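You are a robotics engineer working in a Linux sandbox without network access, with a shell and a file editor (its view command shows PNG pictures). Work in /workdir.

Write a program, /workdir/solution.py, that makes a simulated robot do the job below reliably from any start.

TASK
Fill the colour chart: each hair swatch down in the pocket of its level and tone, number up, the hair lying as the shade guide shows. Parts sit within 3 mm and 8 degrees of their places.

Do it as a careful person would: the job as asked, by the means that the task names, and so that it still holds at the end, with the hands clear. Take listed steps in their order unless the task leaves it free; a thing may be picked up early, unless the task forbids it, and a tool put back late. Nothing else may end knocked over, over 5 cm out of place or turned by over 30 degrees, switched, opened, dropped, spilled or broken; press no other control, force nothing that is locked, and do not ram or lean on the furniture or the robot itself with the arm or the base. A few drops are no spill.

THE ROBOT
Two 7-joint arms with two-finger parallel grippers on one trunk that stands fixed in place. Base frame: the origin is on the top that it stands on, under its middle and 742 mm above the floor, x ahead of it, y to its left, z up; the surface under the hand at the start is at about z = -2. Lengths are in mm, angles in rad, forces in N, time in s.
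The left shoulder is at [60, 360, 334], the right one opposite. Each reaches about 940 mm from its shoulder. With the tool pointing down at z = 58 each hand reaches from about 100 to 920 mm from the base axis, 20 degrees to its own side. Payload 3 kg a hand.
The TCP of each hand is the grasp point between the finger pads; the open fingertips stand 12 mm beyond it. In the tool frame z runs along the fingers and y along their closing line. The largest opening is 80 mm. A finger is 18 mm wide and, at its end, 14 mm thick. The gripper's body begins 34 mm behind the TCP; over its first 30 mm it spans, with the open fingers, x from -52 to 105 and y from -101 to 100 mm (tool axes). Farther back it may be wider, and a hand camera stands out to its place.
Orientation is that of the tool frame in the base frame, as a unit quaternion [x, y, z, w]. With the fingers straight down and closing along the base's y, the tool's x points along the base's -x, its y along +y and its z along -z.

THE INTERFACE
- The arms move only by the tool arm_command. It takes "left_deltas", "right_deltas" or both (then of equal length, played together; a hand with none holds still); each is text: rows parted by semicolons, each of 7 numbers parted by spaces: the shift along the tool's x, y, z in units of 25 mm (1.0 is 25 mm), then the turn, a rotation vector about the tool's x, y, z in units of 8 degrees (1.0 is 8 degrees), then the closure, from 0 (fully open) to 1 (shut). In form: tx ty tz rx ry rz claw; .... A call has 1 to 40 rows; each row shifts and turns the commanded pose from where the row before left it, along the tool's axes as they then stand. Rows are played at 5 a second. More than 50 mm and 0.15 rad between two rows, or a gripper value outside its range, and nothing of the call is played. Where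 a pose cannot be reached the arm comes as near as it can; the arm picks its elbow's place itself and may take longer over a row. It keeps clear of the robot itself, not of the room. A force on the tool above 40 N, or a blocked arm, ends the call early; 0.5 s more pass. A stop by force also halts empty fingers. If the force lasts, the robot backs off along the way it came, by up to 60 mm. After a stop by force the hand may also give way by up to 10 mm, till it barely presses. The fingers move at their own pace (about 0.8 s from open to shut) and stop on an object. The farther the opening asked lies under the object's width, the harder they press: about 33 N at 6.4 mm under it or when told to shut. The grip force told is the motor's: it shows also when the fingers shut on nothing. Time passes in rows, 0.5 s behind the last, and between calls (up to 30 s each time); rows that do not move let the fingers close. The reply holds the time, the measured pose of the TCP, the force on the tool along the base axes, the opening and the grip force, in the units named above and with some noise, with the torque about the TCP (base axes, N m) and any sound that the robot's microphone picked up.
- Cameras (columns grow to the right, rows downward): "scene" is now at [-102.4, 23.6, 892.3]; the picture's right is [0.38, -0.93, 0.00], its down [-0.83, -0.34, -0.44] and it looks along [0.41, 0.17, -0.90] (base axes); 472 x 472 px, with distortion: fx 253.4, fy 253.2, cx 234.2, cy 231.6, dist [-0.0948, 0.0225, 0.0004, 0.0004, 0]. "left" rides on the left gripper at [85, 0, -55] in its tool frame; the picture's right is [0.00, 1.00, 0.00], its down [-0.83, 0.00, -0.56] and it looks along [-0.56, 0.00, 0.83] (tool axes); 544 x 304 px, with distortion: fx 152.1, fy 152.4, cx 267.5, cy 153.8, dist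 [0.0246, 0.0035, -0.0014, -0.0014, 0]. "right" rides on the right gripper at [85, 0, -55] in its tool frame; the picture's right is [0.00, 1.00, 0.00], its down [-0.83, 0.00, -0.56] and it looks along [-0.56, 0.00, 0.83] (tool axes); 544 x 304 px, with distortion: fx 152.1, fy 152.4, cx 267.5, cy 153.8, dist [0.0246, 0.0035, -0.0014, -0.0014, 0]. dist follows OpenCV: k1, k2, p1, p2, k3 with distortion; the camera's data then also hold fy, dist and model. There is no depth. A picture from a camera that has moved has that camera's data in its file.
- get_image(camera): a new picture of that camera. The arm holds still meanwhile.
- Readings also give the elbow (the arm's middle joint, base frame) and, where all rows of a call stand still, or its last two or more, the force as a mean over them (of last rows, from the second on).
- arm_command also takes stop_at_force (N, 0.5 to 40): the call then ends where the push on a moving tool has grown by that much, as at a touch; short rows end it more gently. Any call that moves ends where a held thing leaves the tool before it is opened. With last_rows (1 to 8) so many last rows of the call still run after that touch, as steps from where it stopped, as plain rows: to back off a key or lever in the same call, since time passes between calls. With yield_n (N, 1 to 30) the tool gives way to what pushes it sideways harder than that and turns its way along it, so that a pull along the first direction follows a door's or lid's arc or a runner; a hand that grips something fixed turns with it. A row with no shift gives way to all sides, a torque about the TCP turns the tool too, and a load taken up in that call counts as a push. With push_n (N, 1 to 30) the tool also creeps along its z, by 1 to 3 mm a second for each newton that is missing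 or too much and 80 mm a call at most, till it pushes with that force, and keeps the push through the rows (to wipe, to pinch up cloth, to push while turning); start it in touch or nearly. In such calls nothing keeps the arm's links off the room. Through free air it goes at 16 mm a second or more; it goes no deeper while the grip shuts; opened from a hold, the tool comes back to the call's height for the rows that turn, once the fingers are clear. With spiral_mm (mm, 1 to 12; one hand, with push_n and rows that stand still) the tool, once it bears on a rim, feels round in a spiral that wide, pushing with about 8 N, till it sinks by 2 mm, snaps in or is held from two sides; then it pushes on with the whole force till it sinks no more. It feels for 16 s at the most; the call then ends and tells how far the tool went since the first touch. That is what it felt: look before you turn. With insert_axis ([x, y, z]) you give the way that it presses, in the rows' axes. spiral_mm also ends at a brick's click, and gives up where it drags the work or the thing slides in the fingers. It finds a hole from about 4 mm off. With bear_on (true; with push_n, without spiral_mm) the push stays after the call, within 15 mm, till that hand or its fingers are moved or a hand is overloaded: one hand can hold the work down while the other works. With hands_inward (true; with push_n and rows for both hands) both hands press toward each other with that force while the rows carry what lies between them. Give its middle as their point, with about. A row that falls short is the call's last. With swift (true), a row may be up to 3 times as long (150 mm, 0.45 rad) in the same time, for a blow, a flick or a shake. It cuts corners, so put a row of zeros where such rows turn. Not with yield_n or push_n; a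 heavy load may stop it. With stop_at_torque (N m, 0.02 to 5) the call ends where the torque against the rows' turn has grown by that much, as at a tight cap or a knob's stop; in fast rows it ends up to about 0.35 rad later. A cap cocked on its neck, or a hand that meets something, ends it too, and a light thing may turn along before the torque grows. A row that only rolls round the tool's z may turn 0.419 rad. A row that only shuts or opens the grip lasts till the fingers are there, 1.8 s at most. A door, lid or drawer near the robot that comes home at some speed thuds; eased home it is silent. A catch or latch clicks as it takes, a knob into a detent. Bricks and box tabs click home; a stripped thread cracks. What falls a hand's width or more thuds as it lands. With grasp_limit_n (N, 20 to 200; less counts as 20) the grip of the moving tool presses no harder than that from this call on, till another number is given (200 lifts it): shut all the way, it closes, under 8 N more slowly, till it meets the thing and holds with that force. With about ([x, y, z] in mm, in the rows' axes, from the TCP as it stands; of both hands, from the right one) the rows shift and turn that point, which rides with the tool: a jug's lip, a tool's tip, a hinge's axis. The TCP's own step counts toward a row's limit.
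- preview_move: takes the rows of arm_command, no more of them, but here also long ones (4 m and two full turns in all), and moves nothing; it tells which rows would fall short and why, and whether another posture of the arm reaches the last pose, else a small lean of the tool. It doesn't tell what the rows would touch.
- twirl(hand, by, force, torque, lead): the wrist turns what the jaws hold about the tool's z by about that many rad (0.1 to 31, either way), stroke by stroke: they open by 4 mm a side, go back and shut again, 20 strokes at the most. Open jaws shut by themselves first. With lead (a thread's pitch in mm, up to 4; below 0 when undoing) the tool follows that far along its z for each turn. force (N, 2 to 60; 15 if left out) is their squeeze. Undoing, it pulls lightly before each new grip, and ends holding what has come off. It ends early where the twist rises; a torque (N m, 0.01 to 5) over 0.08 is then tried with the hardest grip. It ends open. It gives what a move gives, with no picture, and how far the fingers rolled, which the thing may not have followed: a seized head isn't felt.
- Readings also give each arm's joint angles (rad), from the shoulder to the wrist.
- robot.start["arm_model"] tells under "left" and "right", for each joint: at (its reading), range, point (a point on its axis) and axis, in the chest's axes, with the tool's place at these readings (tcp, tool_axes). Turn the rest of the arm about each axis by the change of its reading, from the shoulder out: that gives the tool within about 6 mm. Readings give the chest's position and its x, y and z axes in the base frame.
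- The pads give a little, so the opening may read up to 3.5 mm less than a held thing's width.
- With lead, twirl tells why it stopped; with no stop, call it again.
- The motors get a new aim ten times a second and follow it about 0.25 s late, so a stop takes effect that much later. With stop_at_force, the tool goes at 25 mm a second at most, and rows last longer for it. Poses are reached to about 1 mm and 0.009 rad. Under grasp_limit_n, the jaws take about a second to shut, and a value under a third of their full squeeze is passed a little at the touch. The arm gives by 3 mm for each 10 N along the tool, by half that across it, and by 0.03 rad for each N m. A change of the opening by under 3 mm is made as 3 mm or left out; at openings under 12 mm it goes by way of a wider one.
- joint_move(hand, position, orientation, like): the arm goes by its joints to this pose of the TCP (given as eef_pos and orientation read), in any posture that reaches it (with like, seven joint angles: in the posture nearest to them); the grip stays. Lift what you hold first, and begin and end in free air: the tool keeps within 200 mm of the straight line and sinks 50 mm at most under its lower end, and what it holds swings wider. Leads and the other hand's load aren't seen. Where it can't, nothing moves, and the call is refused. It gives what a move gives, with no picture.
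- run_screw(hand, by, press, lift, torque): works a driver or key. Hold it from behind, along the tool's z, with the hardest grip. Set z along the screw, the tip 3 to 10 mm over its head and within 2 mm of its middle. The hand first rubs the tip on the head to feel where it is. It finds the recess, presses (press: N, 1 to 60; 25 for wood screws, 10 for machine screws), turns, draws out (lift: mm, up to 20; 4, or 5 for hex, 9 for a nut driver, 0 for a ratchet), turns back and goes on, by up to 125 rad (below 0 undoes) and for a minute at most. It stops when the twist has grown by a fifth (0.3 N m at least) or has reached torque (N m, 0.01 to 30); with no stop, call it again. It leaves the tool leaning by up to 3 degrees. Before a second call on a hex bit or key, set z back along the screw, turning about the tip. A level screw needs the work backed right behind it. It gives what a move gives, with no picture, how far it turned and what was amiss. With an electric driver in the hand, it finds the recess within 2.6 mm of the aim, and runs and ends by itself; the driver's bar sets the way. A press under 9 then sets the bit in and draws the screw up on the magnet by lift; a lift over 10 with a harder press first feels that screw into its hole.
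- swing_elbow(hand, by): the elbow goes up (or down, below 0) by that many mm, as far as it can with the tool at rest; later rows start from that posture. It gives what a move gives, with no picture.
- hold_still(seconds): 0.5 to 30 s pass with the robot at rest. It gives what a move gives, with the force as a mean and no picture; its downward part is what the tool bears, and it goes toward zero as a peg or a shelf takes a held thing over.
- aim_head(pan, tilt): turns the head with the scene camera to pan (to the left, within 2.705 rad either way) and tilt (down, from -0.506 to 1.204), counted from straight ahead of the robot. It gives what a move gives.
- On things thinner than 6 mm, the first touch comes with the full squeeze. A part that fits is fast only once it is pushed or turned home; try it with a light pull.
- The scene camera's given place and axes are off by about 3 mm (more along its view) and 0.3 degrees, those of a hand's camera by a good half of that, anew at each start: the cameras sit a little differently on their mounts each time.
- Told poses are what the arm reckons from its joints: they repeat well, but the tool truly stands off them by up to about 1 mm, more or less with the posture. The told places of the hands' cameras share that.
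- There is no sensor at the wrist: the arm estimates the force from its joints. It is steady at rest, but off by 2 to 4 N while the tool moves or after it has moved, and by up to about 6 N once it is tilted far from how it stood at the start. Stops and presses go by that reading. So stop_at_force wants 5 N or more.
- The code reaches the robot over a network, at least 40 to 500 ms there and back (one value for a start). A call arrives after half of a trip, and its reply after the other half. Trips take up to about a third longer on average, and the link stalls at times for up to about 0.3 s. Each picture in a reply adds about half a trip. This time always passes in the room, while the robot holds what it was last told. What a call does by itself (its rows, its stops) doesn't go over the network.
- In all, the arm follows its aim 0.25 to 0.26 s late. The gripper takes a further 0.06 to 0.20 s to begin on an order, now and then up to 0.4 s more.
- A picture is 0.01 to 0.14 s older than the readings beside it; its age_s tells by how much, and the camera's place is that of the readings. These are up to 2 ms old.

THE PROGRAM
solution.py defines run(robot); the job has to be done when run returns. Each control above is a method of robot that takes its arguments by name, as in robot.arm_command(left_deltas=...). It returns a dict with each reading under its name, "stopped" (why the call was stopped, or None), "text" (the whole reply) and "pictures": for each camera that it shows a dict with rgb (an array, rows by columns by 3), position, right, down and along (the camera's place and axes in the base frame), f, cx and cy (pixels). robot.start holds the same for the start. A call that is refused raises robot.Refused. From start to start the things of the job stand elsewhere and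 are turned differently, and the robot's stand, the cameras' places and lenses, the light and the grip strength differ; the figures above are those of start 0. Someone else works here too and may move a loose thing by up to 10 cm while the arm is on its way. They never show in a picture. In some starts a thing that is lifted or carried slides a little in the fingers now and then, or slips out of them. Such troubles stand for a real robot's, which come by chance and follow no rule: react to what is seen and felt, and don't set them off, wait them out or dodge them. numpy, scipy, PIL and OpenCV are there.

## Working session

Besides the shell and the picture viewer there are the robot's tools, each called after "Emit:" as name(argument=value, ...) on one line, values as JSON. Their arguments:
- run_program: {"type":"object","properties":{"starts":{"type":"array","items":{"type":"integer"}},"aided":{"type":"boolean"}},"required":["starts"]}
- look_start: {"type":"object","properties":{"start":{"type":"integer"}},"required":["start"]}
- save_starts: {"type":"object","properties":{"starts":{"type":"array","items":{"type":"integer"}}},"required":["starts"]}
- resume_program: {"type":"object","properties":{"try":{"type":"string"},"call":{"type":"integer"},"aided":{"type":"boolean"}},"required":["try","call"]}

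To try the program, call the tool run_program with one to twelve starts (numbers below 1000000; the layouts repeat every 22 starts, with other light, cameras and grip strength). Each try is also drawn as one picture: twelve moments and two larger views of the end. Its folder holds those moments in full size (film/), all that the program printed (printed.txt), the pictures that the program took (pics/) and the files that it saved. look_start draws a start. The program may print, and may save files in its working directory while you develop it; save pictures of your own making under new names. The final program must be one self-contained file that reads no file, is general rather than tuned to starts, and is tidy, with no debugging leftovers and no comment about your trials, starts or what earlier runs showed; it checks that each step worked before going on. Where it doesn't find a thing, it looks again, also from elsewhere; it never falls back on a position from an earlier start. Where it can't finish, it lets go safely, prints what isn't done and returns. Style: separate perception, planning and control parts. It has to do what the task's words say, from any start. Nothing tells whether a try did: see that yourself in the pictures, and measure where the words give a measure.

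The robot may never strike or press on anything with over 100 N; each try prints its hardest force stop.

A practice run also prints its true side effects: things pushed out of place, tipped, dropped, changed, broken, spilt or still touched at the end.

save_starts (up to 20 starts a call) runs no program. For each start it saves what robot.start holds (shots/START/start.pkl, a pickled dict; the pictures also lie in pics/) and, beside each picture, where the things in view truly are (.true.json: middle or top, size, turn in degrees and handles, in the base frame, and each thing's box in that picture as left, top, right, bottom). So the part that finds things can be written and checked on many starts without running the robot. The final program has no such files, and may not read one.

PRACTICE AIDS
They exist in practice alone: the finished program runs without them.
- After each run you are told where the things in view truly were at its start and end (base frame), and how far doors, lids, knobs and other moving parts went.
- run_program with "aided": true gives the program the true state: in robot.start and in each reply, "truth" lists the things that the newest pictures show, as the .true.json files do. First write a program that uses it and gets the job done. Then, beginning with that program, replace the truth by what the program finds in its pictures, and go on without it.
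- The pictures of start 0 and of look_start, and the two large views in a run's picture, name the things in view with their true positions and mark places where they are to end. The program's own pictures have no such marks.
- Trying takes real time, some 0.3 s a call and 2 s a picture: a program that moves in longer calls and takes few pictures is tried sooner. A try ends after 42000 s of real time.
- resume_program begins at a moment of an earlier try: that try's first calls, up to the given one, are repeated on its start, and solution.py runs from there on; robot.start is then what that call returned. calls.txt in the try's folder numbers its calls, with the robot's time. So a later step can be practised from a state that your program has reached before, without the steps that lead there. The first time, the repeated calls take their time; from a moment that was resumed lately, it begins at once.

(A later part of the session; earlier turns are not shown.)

Emit:
run_program(starts=[2420,2421,2422,2423,2424,2425,2426,2427,2428,2429,2430])

```text
start 2420: the program ran to its end; ended at 849 s after 506 calls; force stops 1, the hardest at 40 N; side effects: none; picture: runs/034_start2420/film.png
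truly, at the start (base frame, mm): hair swatch middle [267.0, -138.0, 3.0], turned 44.0 degrees; hair swatch middle [124.0, -99.0, 3.0], turned 20.0 degrees; hair swatch middle [272.0, 408.0, 3.0], turned 174.0 degrees; hair swatch middle [93.0, -4.0, 3.0], turned 123.0 degrees; hair swatch middle [387.0, 387.0, 3.0], turned -3.0 degrees; hair swatch middle [194.0, -82.0, 3.0], turned 23.0 degrees; hair swatch middle [39.0, 228.0, 3.0], turned -128.0 degrees; hair swatch middle [485.0, 420.0, 3.0], turned -104.0 degrees; hair swatch middle [556.0, 247.0, 3.0], turned 142.0 degrees; hair swatch middle [458.0, 334.0, 3.0], turned 101.0 degrees; hair swatch middle [252.0, -45.0, 3.0], turned -148.0 degrees; hair swatch middle [630.0, 447.0, 3.0], turned -116.0 degrees; hair swatch middle [128.0, 118.0, 3.0], turned -27.0 degrees; hair swatch middle [396.0, 577.0, 3.0], turned 150.0 degrees; hair swatch middle [184.0, 31.0, 3.0], turned -117.0 degrees; hair swatch middle [697.0, 194.0, 3.0], turned 155.0 degrees
truly, at the end (base frame, mm): hair swatch middle [469.0, 113.0, 13.0], turned -134.0 degrees; hair swatch middle [438.0, 81.0, 13.0], turned -135.0 degrees; hair swatch middle [406.0, 47.0, 13.0], turned -134.0 degrees; hair swatch middle [374.0, 15.0, 13.0], turned -134.0 degrees; hair swatch middle [420.0, 162.0, 13.0], turned -134.0 degrees; hair swatch middle [388.0, 129.0, 13.0], turned -134.0 degrees; hair swatch middle [356.0, 96.0, 13.0], turned -134.0 degrees; hair swatch middle [324.0, 63.0, 13.0], turned -134.0 degrees; hair swatch middle [370.0, 209.0, 13.0], turned -134.0 degrees; hair swatch middle [338.0, 176.0, 13.0], turned -134.0 degrees; hair swatch middle [306.0, 144.0, 13.0], turned -135.0 degrees; hair swatch middle [274.0, 111.0, 13.0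], turned -134.0 degrees; hair swatch middle [320.0, 258.0, 13.0], turned -134.0 degrees; hair swatch middle [288.0, 224.0, 13.0], turned -134.0 degrees; hair swatch middle [257.0, 191.0, 13.0], turned -134.0 degrees; hair swatch middle [225.0, 159.0, 13.0], turned -134.0 degrees
Setback: swatch 8.4 isn't where it was thought to be.
Setback: swatch 10.1 hardly moved.
All swatches are in their pockets.

start 2421: the program ran to its end; ended at 846 s after 459 calls; force stops 0; side effects: none; picture: runs/034_start2421/film.png
truly, at the start (base frame, mm): hair swatch middle [82.0, -199.0, 1.0], turned -20.0 degrees; hair swatch middle [476.0, -341.0, 1.0], turned 159.0 degrees; hair swatch middle [677.0, 290.0, 1.0], turned 103.0 degrees; hair swatch middle [346.0, -383.0, 1.0], turned -50.0 degrees; hair swatch middle [215.0, 444.0, 1.0], turned 177.0 degrees; hair swatch middle [574.0, -262.0, 1.0], turned 153.0 degrees; hair swatch middle [264.0, -221.0, 1.0], turned 68.0 degrees; hair swatch middle [563.0, 202.0, 1.0], turned 169.0 degrees; hair swatch middle [406.0, 462.0, 1.0], turned 84.0 degrees; hair swatch middle [464.0, 368.0, 1.0], turned -119.0 degrees; hair swatch middle [359.0, -170.0, 1.0], turned -102.0 degrees; hair swatch middle [142.0, 231.0, 1.0], turned -147.0 degrees; hair swatch middle [486.0, -203.0, 1.0], turned 162.0 degrees; hair swatch middle [487.0, 271.0, 1.0], turned 106.0 degrees; hair swatch middle [203.0, -126.0, 1.0], turned -32.0 degrees; hair swatch middle [395.0, 249.0, 1.0], turned 110.0 degrees
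truly, at the end (base frame, mm): hair swatch middle [502.0, 76.0, 11.0], turned -100.0 degrees; hair swatch middle [494.0, 32.0, 11.0], turned -100.0 degrees; hair swatch middle [486.0, -14.0, 11.0], turned -99.0 degrees; hair swatch middle [478.0, -59.0, 11.0], turned -100.0 degrees; hair swatch middle [435.0, 89.0, 11.0], turned -100.0 degrees; hair swatch middle [426.0, 44.0, 11.0], turned -100.0 degrees; hair swatch middle [418.0, -1.0, 11.0], turned -101.0 degrees; hair swatch middle [409.0, -47.0, 11.0], turned -100.0 degrees; hair swatch middle [366.0, 101.0, 11.0], turned -101.0 degrees; hair swatch middle [358.0, 56.0, 11.0], turned -100.0 degrees; hair swatch middle [350.0, 12.0, 11.0], turned -101.0 degrees; hair swatch middle [342.0, -34.0, 11.0], turned -100.0 degrees; hair swatch middle [298.0, 114.0, 11.0], turned -100.0 degrees; hair swatch middle [290.0, 69.0, 11.0], turned -100.0 degrees; hair swatch middle [282.0, 23.0, 11.0], turned -100.0 degrees; hair swatch middle [274.0, -21.0, 11.0], turned -100.0 degrees
All swatches are in their pockets.

start 2422: the program ran to its end; ended at 718 s after 419 calls; force stops 0; side effects: none; picture: runs/034_start2422/film.png
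truly, at the start (base frame, mm): hair swatch middle [295.0, -269.0, -1.0], turned 77.0 degrees; hair swatch middle [112.0, -211.0, -1.0], turned -12.0 degrees; hair swatch middle [356.0, 332.0, -1.0], turned 78.0 degrees; hair swatch middle [430.0, -185.0, -1.0], turned -148.0 degrees; hair swatch middle [517.0, 187.0, -1.0], turned -98.0 degrees; hair swatch middle [171.0, -126.0, -1.0], turned -59.0 degrees; hair swatch middle [507.0, -171.0, -1.0], turned 114.0 degrees; hair swatch middle [218.0, 177.0, -1.0], turned -32.0 degrees; hair swatch middle [588.0, 199.0, -1.0], turned -171.0 degrees; hair swatch middle [366.0, 224.0, -1.0], turned -31.0 degrees; hair swatch middle [506.0, -280.0, -1.0], turned 145.0 degrees; hair swatch middle [503.0, 410.0, -1.0], turned -178.0 degrees; hair swatch middle [341.0, -204.0, -1.0], turned 106.0 degrees; hair swatch middle [521.0, 335.0, -1.0], turned 66.0 degrees; hair swatch middle [385.0, -355.0, -1.0], turned 138.0 degrees; hair swatch middle [346.0, 420.0, -1.0], turned 83.0 degrees
truly, at the end (base frame, mm): hair swatch middle [506.0, 53.0, 9.0], turned -100.0 degrees; hair swatch middle [498.0, 8.0, 9.0], turned -100.0 degrees; hair swatch middle [490.0, -37.0, 9.0], turned -100.0 degrees; hair swatch middle [482.0, -82.0, 9.0], turned -100.0 degrees; hair swatch middle [437.0, 65.0, 9.0], turned -100.0 degrees; hair swatch middle [429.0, 20.0, 9.0], turned -100.0 degrees; hair swatch middle [422.0, -25.0, 9.0], turned -100.0 degrees; hair swatch middle [414.0, -70.0, 9.0], turned -100.0 degrees; hair swatch middle [369.0, 77.0, 9.0], turned -100.0 degrees; hair swatch middle [361.0, 32.0, 9.0], turned -100.0 degrees; hair swatch middle [354.0, -14.0, 9.0], turned -99.0 degrees; hair swatch middle [346.0, -59.0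, 9.0], turned -100.0 degrees; hair swatch middle [301.0, 88.0, 9.0], turned -100.0 degrees; hair swatch middle [293.0, 43.0, 9.0], turned -100.0 degrees; hair swatch middle [286.0, -2.0, 9.0], turned -100.0 degrees; hair swatch middle [278.0, -48.0, 9.0], turned -100.0 degrees
All swatches are in their pockets.

start 2423: the program ran to its end; ended at 804 s after 475 calls; force stops 0; side effects: none; picture: runs/034_start2423/film.png
truly, at the start (base frame, mm): hair swatch middle [249.0, -299.0, 5.0], turned -73.0 degrees; hair swatch middle [519.0, -182.0, 5.0], turned 148.0 degrees; hair swatch middle [294.0, 261.0, 5.0], turned -15.0 degrees; hair swatch middle [405.0, -241.0, 5.0], turned -160.0 degrees; hair swatch middle [164.0, 143.0, 5.0], turned -10.0 degrees; hair swatch middle [415.0, -377.0, 5.0], turned 8.0 degrees; hair swatch middle [412.0, 223.0, 5.0], turned 109.0 degrees; hair swatch middle [235.0, 166.0, 5.0], turned 178.0 degrees; hair swatch middle [386.0, 337.0, 5.0], turned -112.0 degrees; hair swatch middle [491.0, -298.0, 5.0], turned -70.0 degrees; hair swatch middle [116.0, 224.0, 5.0], turned -172.0 degrees; hair swatch middle [310.0, -229.0, 5.0], turned 26.0 degrees; hair swatch middle [484.0, 256.0, 5.0], turned 108.0 degrees; hair swatch middle [328.0, -423.0, 5.0], turned -29.0 degrees; hair swatch middle [258.0, 373.0, 5.0], turned -23.0 degrees; shade guide middle [670.0, 15.0, 129.0], turned -84.0 degrees
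truly, at the end (base frame, mm): hair swatch middle [456.0, 46.0, 15.0], turned -84.0 degrees; hair swatch middle [461.0, 1.0, 15.0], turned -83.0 degrees; hair swatch middle [467.0, -45.0, 15.0], turned -84.0 degrees; hair swatch middle [472.0, -91.0, 15.0], turned -84.0 degrees; hair swatch middle [388.0, 38.0, 15.0], turned -83.0 degrees; hair swatch middle [392.0, -7.0, 15.0], turned -83.0 degrees; hair swatch middle [398.0, -53.0, 15.0], turned -84.0 degrees; hair swatch middle [404.0, -100.0, 15.0], turned -83.0 degrees; hair swatch middle [319.0, 30.0, 15.0], turned -83.0 degrees; hair swatch middle [324.0, -16.0, 15.0], turned -84.0 degrees; hair swatch middle [329.0, -62.0, 15.0], turned -83.0 degrees; hair swatch middle [336.0, -107.0, 15.0], turned -83.0 degrees; hair swatch middle [250.0, 21.0, 15.0], turned -83.0 degrees; hair swatch middle [255.0, -24.0, 15.0], turned -83.0 degrees; hair swatch middle [261.0, -69.0, 15.0], turned -83.0 degrees; hair swatch middle [266.0, -116.0, 15.0], turned -83.0 degrees
All swatches are in their pockets.

start 2424: the program ran to its end; ended at 651 s after 406 calls; force stops 0; side effects: none; picture: runs/034_start2424/film.png
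truly, at the start (base frame, mm): hair swatch middle [519.0, -273.0, 5.0], turned 116.0 degrees; hair swatch middle [444.0, -196.0, 5.0], turned -47.0 degrees; hair swatch middle [401.0, 339.0, 5.0], turned 28.0 degrees; hair swatch middle [339.0, -255.0, 5.0], turned -1.0 degrees; hair swatch middle [439.0, 241.0, 5.0], turned 58.0 degrees; hair swatch middle [415.0, -291.0, 5.0], turned 32.0 degrees; hair swatch middle [145.0, -14.0, 5.0], turned 63.0 degrees; hair swatch middle [169.0, 113.0, 5.0], turned 19.0 degrees; hair swatch middle [260.0, 292.0, 5.0], turned -52.0 degrees; hair swatch middle [552.0, 147.0, 5.0], turned 84.0 degrees; hair swatch middle [151.0, -93.0, 5.0], turned -55.0 degrees; hair swatch middle [524.0, 233.0, 5.0], turned -66.0 degrees; hair swatch middle [235.0, -221.0, 5.0], turned 145.0 degrees; hair swatch middle [254.0, 168.0, 5.0], turned -128.0 degrees; hair swatch middle [297.0, -416.0, 5.0], turned -166.0 degrees; hair swatch middle [588.0, 299.0, 5.0], turned 72.0 degrees
truly, at the end (base frame, mm): hair swatch middle [482.0, 41.0, 15.0], turned -92.0 degrees; hair swatch middle [482.0, -4.0, 15.0], turned -92.0 degrees; hair swatch middle [481.0, -50.0, 15.0], turned -92.0 degrees; hair swatch middle [479.0, -97.0, 15.0], turned -92.0 degrees; hair swatch middle [414.0, 43.0, 15.0], turned -91.0 degrees; hair swatch middle [412.0, -3.0, 15.0], turned -91.0 degrees; hair swatch middle [411.0, -49.0, 15.0], turned -92.0 degrees; hair swatch middle [410.0, -94.0, 15.0], turned -91.0 degrees; hair swatch middle [344.0, 46.0, 15.0], turned -92.0 degrees; hair swatch middle [343.0, -1.0, 15.0], turned -92.0 degrees; hair swatch middle [342.0, -47.0, 15.0], turned -92.0 degrees; hair swatch middle [341.0, -92.0, 15.0], turned -91.0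 degrees; hair swatch middle [275.0, 47.0, 15.0], turned -92.0 degrees; hair swatch middle [274.0, 2.0, 15.0], turned -91.0 degrees; hair swatch middle [273.0, -45.0, 15.0], turned -92.0 degrees; hair swatch middle [273.0, -90.0, 15.0], turned -91.0 degrees
All swatches are in their pockets.

start 2425: the program ran to its end; ended at 738 s after 407 calls; force stops 0; side effects: none; picture: runs/034_start2425/film.png
truly, at the start (base frame, mm): hair swatch middle [316.0, -262.0, 2.0], turned 48.0 degrees; hair swatch middle [166.0, -193.0, 2.0], turned -89.0 degrees; hair swatch middle [577.0, 292.0, 2.0], turned -164.0 degrees; hair swatch middle [510.0, -148.0, 2.0], turned 179.0 degrees; hair swatch middle [370.0, 248.0, 2.0], turned 13.0 degrees; hair swatch middle [423.0, -218.0, 2.0], turned 159.0 degrees; hair swatch middle [486.0, -237.0, 2.0], turned -144.0 degrees; hair swatch middle [447.0, 260.0, 2.0], turned 163.0 degrees; hair swatch middle [439.0, 387.0, 2.0], turned -25.0 degrees; hair swatch middle [274.0, 291.0, 2.0], turned 67.0 degrees; hair swatch middle [294.0, -159.0, 2.0], turned 83.0 degrees; hair swatch middle [306.0, 429.0, 2.0], turned 172.0 degrees; hair swatch middle [407.0, -324.0, 2.0], turned -171.0 degrees; hair swatch middle [531.0, 206.0, 2.0], turned -161.0 degrees; hair swatch middle [231.0, -272.0, 2.0], turned -158.0 degrees; hair swatch middle [214.0, 206.0, 2.0], turned -42.0 degrees
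truly, at the end (base frame, mm): hair swatch middle [492.0, 61.0, 12.0], turned -95.0 degrees; hair swatch middle [488.0, 15.0, 12.0], turned -94.0 degrees; hair swatch middle [485.0, -31.0, 12.0], turned -94.0 degrees; hair swatch middle [480.0, -76.0, 12.0], turned -94.0 degrees; hair swatch middle [423.0, 67.0, 12.0], turned -94.0 degrees; hair swatch middle [419.0, 20.0, 12.0], turned -94.0 degrees; hair swatch middle [416.0, -25.0, 12.0], turned -95.0 degrees; hair swatch middle [412.0, -71.0, 12.0], turned -95.0 degrees; hair swatch middle [353.0, 72.0, 12.0], turned -95.0 degrees; hair swatch middle [350.0, 26.0, 12.0], turned -94.0 degrees; hair swatch middle [346.0, -19.0, 12.0], turned -95.0 degrees; hair swatch middle [344.0, -65.0, 12.0], turned -95.0 degrees; hair swatch middle [286.0, 77.0, 12.0], turned -94.0 degrees; hair swatch middle [281.0, 32.0, 12.0], turned -95.0 degrees; hair swatch middle [278.0, -14.0, 12.0], turned -94.0 degrees; hair swatch middle [274.0, -60.0, 12.0], turned -95.0 degrees
All swatches are in their pockets.

start 2426: the program ran to its end; ended at 801 s after 483 calls; force stops 0; side effects: none; picture: runs/034_start2426/film.png
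truly, at the start (base frame, mm): hair swatch middle [498.0, -284.0, 3.0], turned -120.0 degrees; hair swatch middle [407.0, -300.0, 3.0], turned 176.0 degrees; hair swatch middle [301.0, 141.0, 3.0], turned -119.0 degrees; hair swatch middle [492.0, -514.0, 3.0], turned 102.0 degrees; hair swatch middle [179.0, 266.0, 3.0], turned 134.0 degrees; hair swatch middle [471.0, -375.0, 3.0], turned -63.0 degrees; hair swatch middle [460.0, -436.0, 3.0], turned 126.0 degrees; hair swatch middle [371.0, 325.0, 3.0], turned -27.0 degrees; hair swatch middle [111.0, -26.0, 3.0], turned -166.0 degrees; hair swatch middle [238.0, 107.0, 3.0], turned 28.0 degrees; hair swatch middle [518.0, 33.0, 3.0], turned -152.0 degrees; hair swatch middle [228.0, 201.0, 3.0], turned 176.0 degrees; hair swatch middle [574.0, -244.0, 3.0], turned -179.0 degrees; hair swatch middle [376.0, 166.0, 3.0], turned -148.0 degrees; hair swatch middle [216.0, -329.0, 3.0], turned 65.0 degrees; hair swatch middle [226.0, 347.0, 3.0], turned -153.0 degrees
truly, at the end (base frame, mm): hair swatch middle [465.0, -3.0, 13.0], turned -76.0 degrees; hair swatch middle [478.0, -48.0, 13.0], turned -76.0 degrees; hair swatch middle [489.0, -93.0, 13.0], turned -75.0 degrees; hair swatch middle [500.0, -137.0, 13.0], turned -76.0 degrees; hair swatch middle [398.0, -20.0, 13.0], turned -76.0 degrees; hair swatch middle [411.0, -65.0, 13.0], turned -75.0 degrees; hair swatch middle [422.0, -110.0, 13.0], turned -76.0 degrees; hair swatch middle [434.0, -154.0, 13.0], turned -76.0 degrees; hair swatch middle [332.0, -38.0, 13.0], turned -75.0 degrees; hair swatch middle [344.0, -82.0, 13.0], turned -75.0 degrees; hair swatch middle [355.0, -127.0, 13.0], turned -76.0 degrees; hair swatch middle [367.0, -171.0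, 13.0], turned -76.0 degrees; hair swatch middle [265.0, -56.0, 13.0], turned -76.0 degrees; hair swatch middle [277.0, -100.0, 13.0], turned -76.0 degrees; hair swatch middle [288.0, -145.0, 13.0], turned -75.0 degrees; hair swatch middle [300.0, -189.0, 13.0], turned -76.0 degrees
All swatches are in their pockets.

start 2427: the program ran to its end; ended at 865 s after 523 calls; force stops 0; side effects: none; picture: runs/034_start2427/film.png
truly, at the start (base frame, mm): hair swatch middle [318.0, -65.0, 0.0], turned -84.0 degrees; hair swatch middle [150.0, 167.0, 0.0], turned 170.0 degrees; hair swatch middle [462.0, 350.0, 0.0], turned 57.0 degrees; hair swatch middle [405.0, -63.0, 0.0], turned -93.0 degrees; hair swatch middle [159.0, 237.0, 0.0], turned 68.0 degrees; hair swatch middle [397.0, -193.0, 0.0], turned -2.0 degrees; hair swatch middle [148.0, -210.0, 0.0], turned -137.0 degrees; hair swatch middle [274.0, 518.0, 0.0], turned 34.0 degrees; hair swatch middle [403.0, 568.0, 0.0], turned 106.0 degrees; hair swatch middle [391.0, 496.0, 0.0], turned -92.0 degrees; hair swatch middle [504.0, -82.0, 0.0], turned 170.0 degrees; hair swatch middle [563.0, 294.0, 0.0], turned 133.0 degrees; hair swatch middle [487.0, -163.0, 0.0], turned -121.0 degrees; hair swatch middle [510.0, 495.0, 0.0], turned -144.0 degrees; hair swatch middle [58.0, 74.0, 0.0], turned -76.0 degrees; hair swatch middle [257.0, 344.0, 0.0], turned 135.0 degrees
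truly, at the end (base frame, mm): hair swatch middle [506.0, 158.0, 10.0], turned -99.0 degrees; hair swatch middle [500.0, 112.0, 10.0], turned -98.0 degrees; hair swatch middle [494.0, 67.0, 10.0], turned -98.0 degrees; hair swatch middle [487.0, 21.0, 10.0], turned -98.0 degrees; hair swatch middle [439.0, 168.0, 10.0], turned -99.0 degrees; hair swatch middle [431.0, 123.0, 10.0], turned -98.0 degrees; hair swatch middle [425.0, 77.0, 10.0], turned -98.0 degrees; hair swatch middle [418.0, 31.0, 10.0], turned -98.0 degrees; hair swatch middle [369.0, 178.0, 10.0], turned -98.0 degrees; hair swatch middle [363.0, 132.0, 10.0], turned -98.0 degrees; hair swatch middle [357.0, 88.0, 10.0], turned -99.0 degrees; hair swatch middle [350.0, 41.0, 10.0], turned -98.0 degrees; hair swatch middle [301.0, 189.0, 10.0], turned -99.0 degrees; hair swatch middle [295.0, 143.0, 10.0], turned -98.0 degrees; hair swatch middle [288.0, 98.0, 10.0], turned -99.0 degrees; hair swatch middle [281.0, 52.0, 10.0], turned -99.0 degrees
Setback: the swatch has slipped out on the way.
Setback: swatch 8.1 isn't as it was thought to be.
Setback: swatch 10.6 has slipped.
All swatches are in their pockets.

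start 2428: the program ran to its end; ended at 741 s after 457 calls; force stops 1, the hardest at 40 N; side effects: none; picture: runs/034_start2428/film.png
truly, at the start (base frame, mm): hair swatch middle [524.0, -328.0, 4.0], turned -23.0 degrees; hair swatch middle [236.0, -209.0, 4.0], turned -107.0 degrees; hair swatch middle [271.0, 295.0, 4.0], turned -167.0 degrees; hair swatch middle [536.0, -121.0, 4.0], turned -3.0 degrees; hair swatch middle [463.0, 373.0, 4.0], turned 135.0 degrees; hair swatch middle [482.0, -205.0, 4.0], turned -50.0 degrees; hair swatch middle [341.0, -235.0, 4.0], turned -154.0 degrees; hair swatch middle [85.0, 187.0, 4.0], turned -42.0 degrees; hair swatch middle [405.0, 262.0, 4.0], turned -1.0 degrees; hair swatch middle [187.0, 184.0, 4.0], turned 120.0 degrees; hair swatch middle [342.0, -422.0, 4.0], turned 148.0 degrees; hair swatch middle [118.0, 26.0, 4.0], turned -30.0 degrees; hair swatch middle [400.0, -291.0, 4.0], turned -12.0 degrees; hair swatch middle [489.0, 183.0, 4.0], turned 40.0 degrees; hair swatch middle [156.0, -203.0, 4.0], turned -155.0 degrees; hair swatch middle [329.0, 164.0, 4.0], turned 18.0 degrees
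truly, at the end (base frame, mm): hair swatch middle [470.0, 28.0, 14.0], turned -91.0 degrees; hair swatch middle [468.0, -19.0, 14.0], turned -91.0 degrees; hair swatch middle [467.0, -65.0, 14.0], turned -91.0 degrees; hair swatch middle [467.0, -110.0, 14.0], turned -91.0 degrees; hair swatch middle [401.0, 29.0, 14.0], turned -91.0 degrees; hair swatch middle [400.0, -17.0, 14.0], turned -91.0 degrees; hair swatch middle [399.0, -63.0, 14.0], turned -91.0 degrees; hair swatch middle [397.0, -109.0, 14.0], turned -91.0 degrees; hair swatch middle [331.0, 30.0, 14.0], turned -91.0 degrees; hair swatch middle [331.0, -16.0, 14.0], turned -91.0 degrees; hair swatch middle [330.0, -62.0, 14.0], turned -91.0 degrees; hair swatch middle [329.0, -108.0, 14.0], turned -91.0 degrees; hair swatch middle [262.0, 32.0, 14.0], turned -91.0 degrees; hair swatch middle [262.0, -15.0, 14.0], turned -92.0 degrees; hair swatch middle [260.0, -60.0, 14.0], turned -91.0 degrees; hair swatch middle [260.0, -107.0, 14.0], turned -91.0 degrees
Setback: swatch 10.3 isn't as it was thought to be.
All swatches are in their pockets.

start 2429: the program ran to its end; ended at 858 s after 486 calls; force stops 0; side effects: none; picture: runs/034_start2429/film.png
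truly, at the start (base frame, mm): hair swatch middle [468.0, -237.0, 1.0], turned 141.0 degrees; hair swatch middle [320.0, -448.0, 1.0], turned -96.0 degrees; hair swatch middle [522.0, -126.0, 1.0], turned -8.0 degrees; hair swatch middle [234.0, -273.0, 1.0], turned -12.0 degrees; hair swatch middle [311.0, 134.0, 1.0], turned 136.0 degrees; hair swatch middle [106.0, -135.0, 1.0], turned -7.0 degrees; hair swatch middle [415.0, -374.0, 1.0], turned -35.0 degrees; hair swatch middle [498.0, 237.0, 1.0], turned -85.0 degrees; hair swatch middle [430.0, 291.0, 1.0], turned 108.0 degrees; hair swatch middle [500.0, 159.0, 1.0], turned 167.0 degrees; hair swatch middle [162.0, -261.0, 1.0], turned 126.0 degrees; hair swatch middle [247.0, 289.0, 1.0], turned 172.0 degrees; hair swatch middle [317.0, -329.0, 1.0], turned -5.0 degrees; hair swatch middle [329.0, 214.0, 1.0], turned -128.0 degrees; hair swatch middle [342.0, -254.0, 1.0], turned 20.0 degrees; hair swatch middle [134.0, 160.0, 1.0], turned 173.0 degrees
truly, at the end (base frame, mm): hair swatch middle [459.0, -14.0, 11.0], turned -91.0 degrees; hair swatch middle [459.0, -60.0, 11.0], turned -91.0 degrees; hair swatch middle [457.0, -105.0, 11.0], turned -91.0 degrees; hair swatch middle [456.0, -152.0, 11.0], turned -91.0 degrees; hair swatch middle [391.0, -12.0, 11.0], turned -91.0 degrees; hair swatch middle [390.0, -59.0, 11.0], turned -90.0 degrees; hair swatch middle [388.0, -105.0, 11.0], turned -91.0 degrees; hair swatch middle [388.0, -150.0, 11.0], turned -91.0 degrees; hair swatch middle [321.0, -11.0, 11.0], turned -91.0 degrees; hair swatch middle [320.0, -58.0, 11.0], turned -91.0 degrees; hair swatch middle [319.0, -104.0, 11.0], turned -91.0 degrees; hair swatch middle [318.0, -149.0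, 11.0], turned -91.0 degrees; hair swatch middle [252.0, -10.0, 11.0], turned -91.0 degrees; hair swatch middle [252.0, -56.0, 11.0], turned -91.0 degrees; hair swatch middle [250.0, -102.0, 11.0], turned -91.0 degrees; hair swatch middle [249.0, -148.0, 11.0], turned -91.0 degrees
Setback: there is no clear way.
All swatches are in their pockets.

start 2430: the program ran to its end; ended at 694 s after 441 calls; force stops 1, the hardest at 40 N; side effects: none; picture: runs/034_start2430/film.png
truly, at the start (base frame, mm): hair swatch middle [510.0, -102.0, 3.0], turned -9.0 degrees; hair swatch middle [430.0, -321.0, 3.0], turned 130.0 degrees; hair swatch middle [359.0, 236.0, 3.0], turned -46.0 degrees; hair swatch middle [395.0, -401.0, 3.0], turned 94.0 degrees; hair swatch middle [453.0, 280.0, 3.0], turned -1.0 degrees; hair swatch middle [219.0, -267.0, 3.0], turned 158.0 degrees; hair swatch middle [477.0, -183.0, 3.0], turned 72.0 degrees; hair swatch middle [355.0, 306.0, 3.0], turned 110.0 degrees; hair swatch middle [516.0, 172.0, 3.0], turned -90.0 degrees; hair swatch middle [141.0, -2.0, 3.0], turned 15.0 degrees; hair swatch middle [349.0, -187.0, 3.0], turned -30.0 degrees; hair swatch middle [60.0, 153.0, 3.0], turned -81.0 degrees; hair swatch middle [329.0, -318.0, 3.0], turned -48.0 degrees; hair swatch middle [397.0, 378.0, 3.0], turned -93.0 degrees; hair swatch middle [265.0, -173.0, 3.0], turned 135.0 degrees; hair swatch middle [283.0, 351.0, 3.0], turned 139.0 degrees
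truly, at the end (base frame, mm): hair swatch middle [462.0, 54.0, 13.0], turned -95.0 degrees; hair swatch middle [458.0, 8.0, 13.0], turned -95.0 degrees; hair swatch middle [455.0, -38.0, 13.0], turned -96.0 degrees; hair swatch middle [450.0, -84.0, 13.0], turned -95.0 degrees; hair swatch middle [394.0, 59.0, 13.0], turned -95.0 degrees; hair swatch middle [390.0, 14.0, 13.0], turned -96.0 degrees; hair swatch middle [386.0, -32.0, 13.0], turned -95.0 degrees; hair swatch middle [381.0, -78.0, 13.0], turned -96.0 degrees; hair swatch middle [326.0, 66.0, 13.0], turned -95.0 degrees; hair swatch middle [321.0, 20.0, 13.0], turned -95.0 degrees; hair swatch middle [316.0, -26.0, 13.0], turned -96.0 degrees; hair swatch middle [313.0, -72.0, 13.0], turned -95.0 degrees; hair swatch middle [256.0, 72.0, 13.0], turned -96.0 degrees; hair swatch middle [252.0, 26.0, 13.0], turned -95.0 degrees; hair swatch middle [248.0, -20.0, 13.0], turned -95.0 degrees; hair swatch middle [244.0, -66.0, 13.0], turned -95.0 degrees
Setback: the swatch has slipped out on the way.
Setback: there is no clear way.
All swatches are in their pockets.
```

View /workdir/runs/034_start2427/film.png

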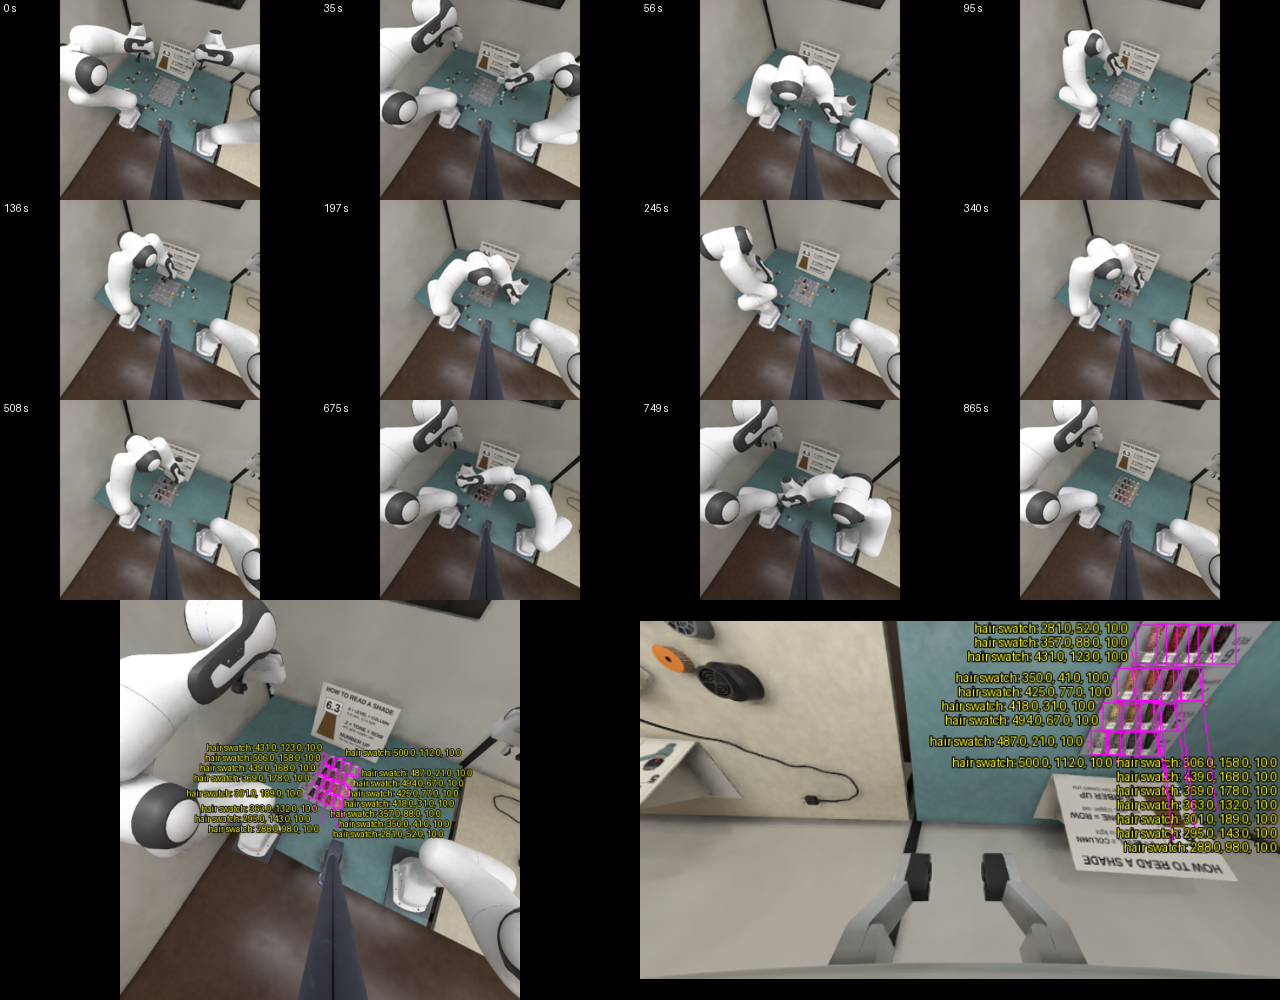

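```bash
cd /workdir
ls runs/034_start2427 runs/034_start2427/film; cat runs/034_start2427/printed.txt; md5sum solution.py
```

```text
runs/034_start2427:
calls.txt
film
film.png
pics
printed.txt
solution.py

runs/034_start2427/film:
00_0s.png
01_35s.png
02_56s.png
03_95s.png
04_136s.png
05_197s.png
06_245s.png
07_340s.png
08_508s.png
09_675s.png
10_749s.png
11_865s.png
Setback: the swatch has slipped out on the way.
Setback: swatch 8.1 isn't as it was thought to be.
Setback: swatch 10.6 has slipped.
All swatches are in their pockets.
2468b5a84f2ed931741439fe232d0862  solution.py
```

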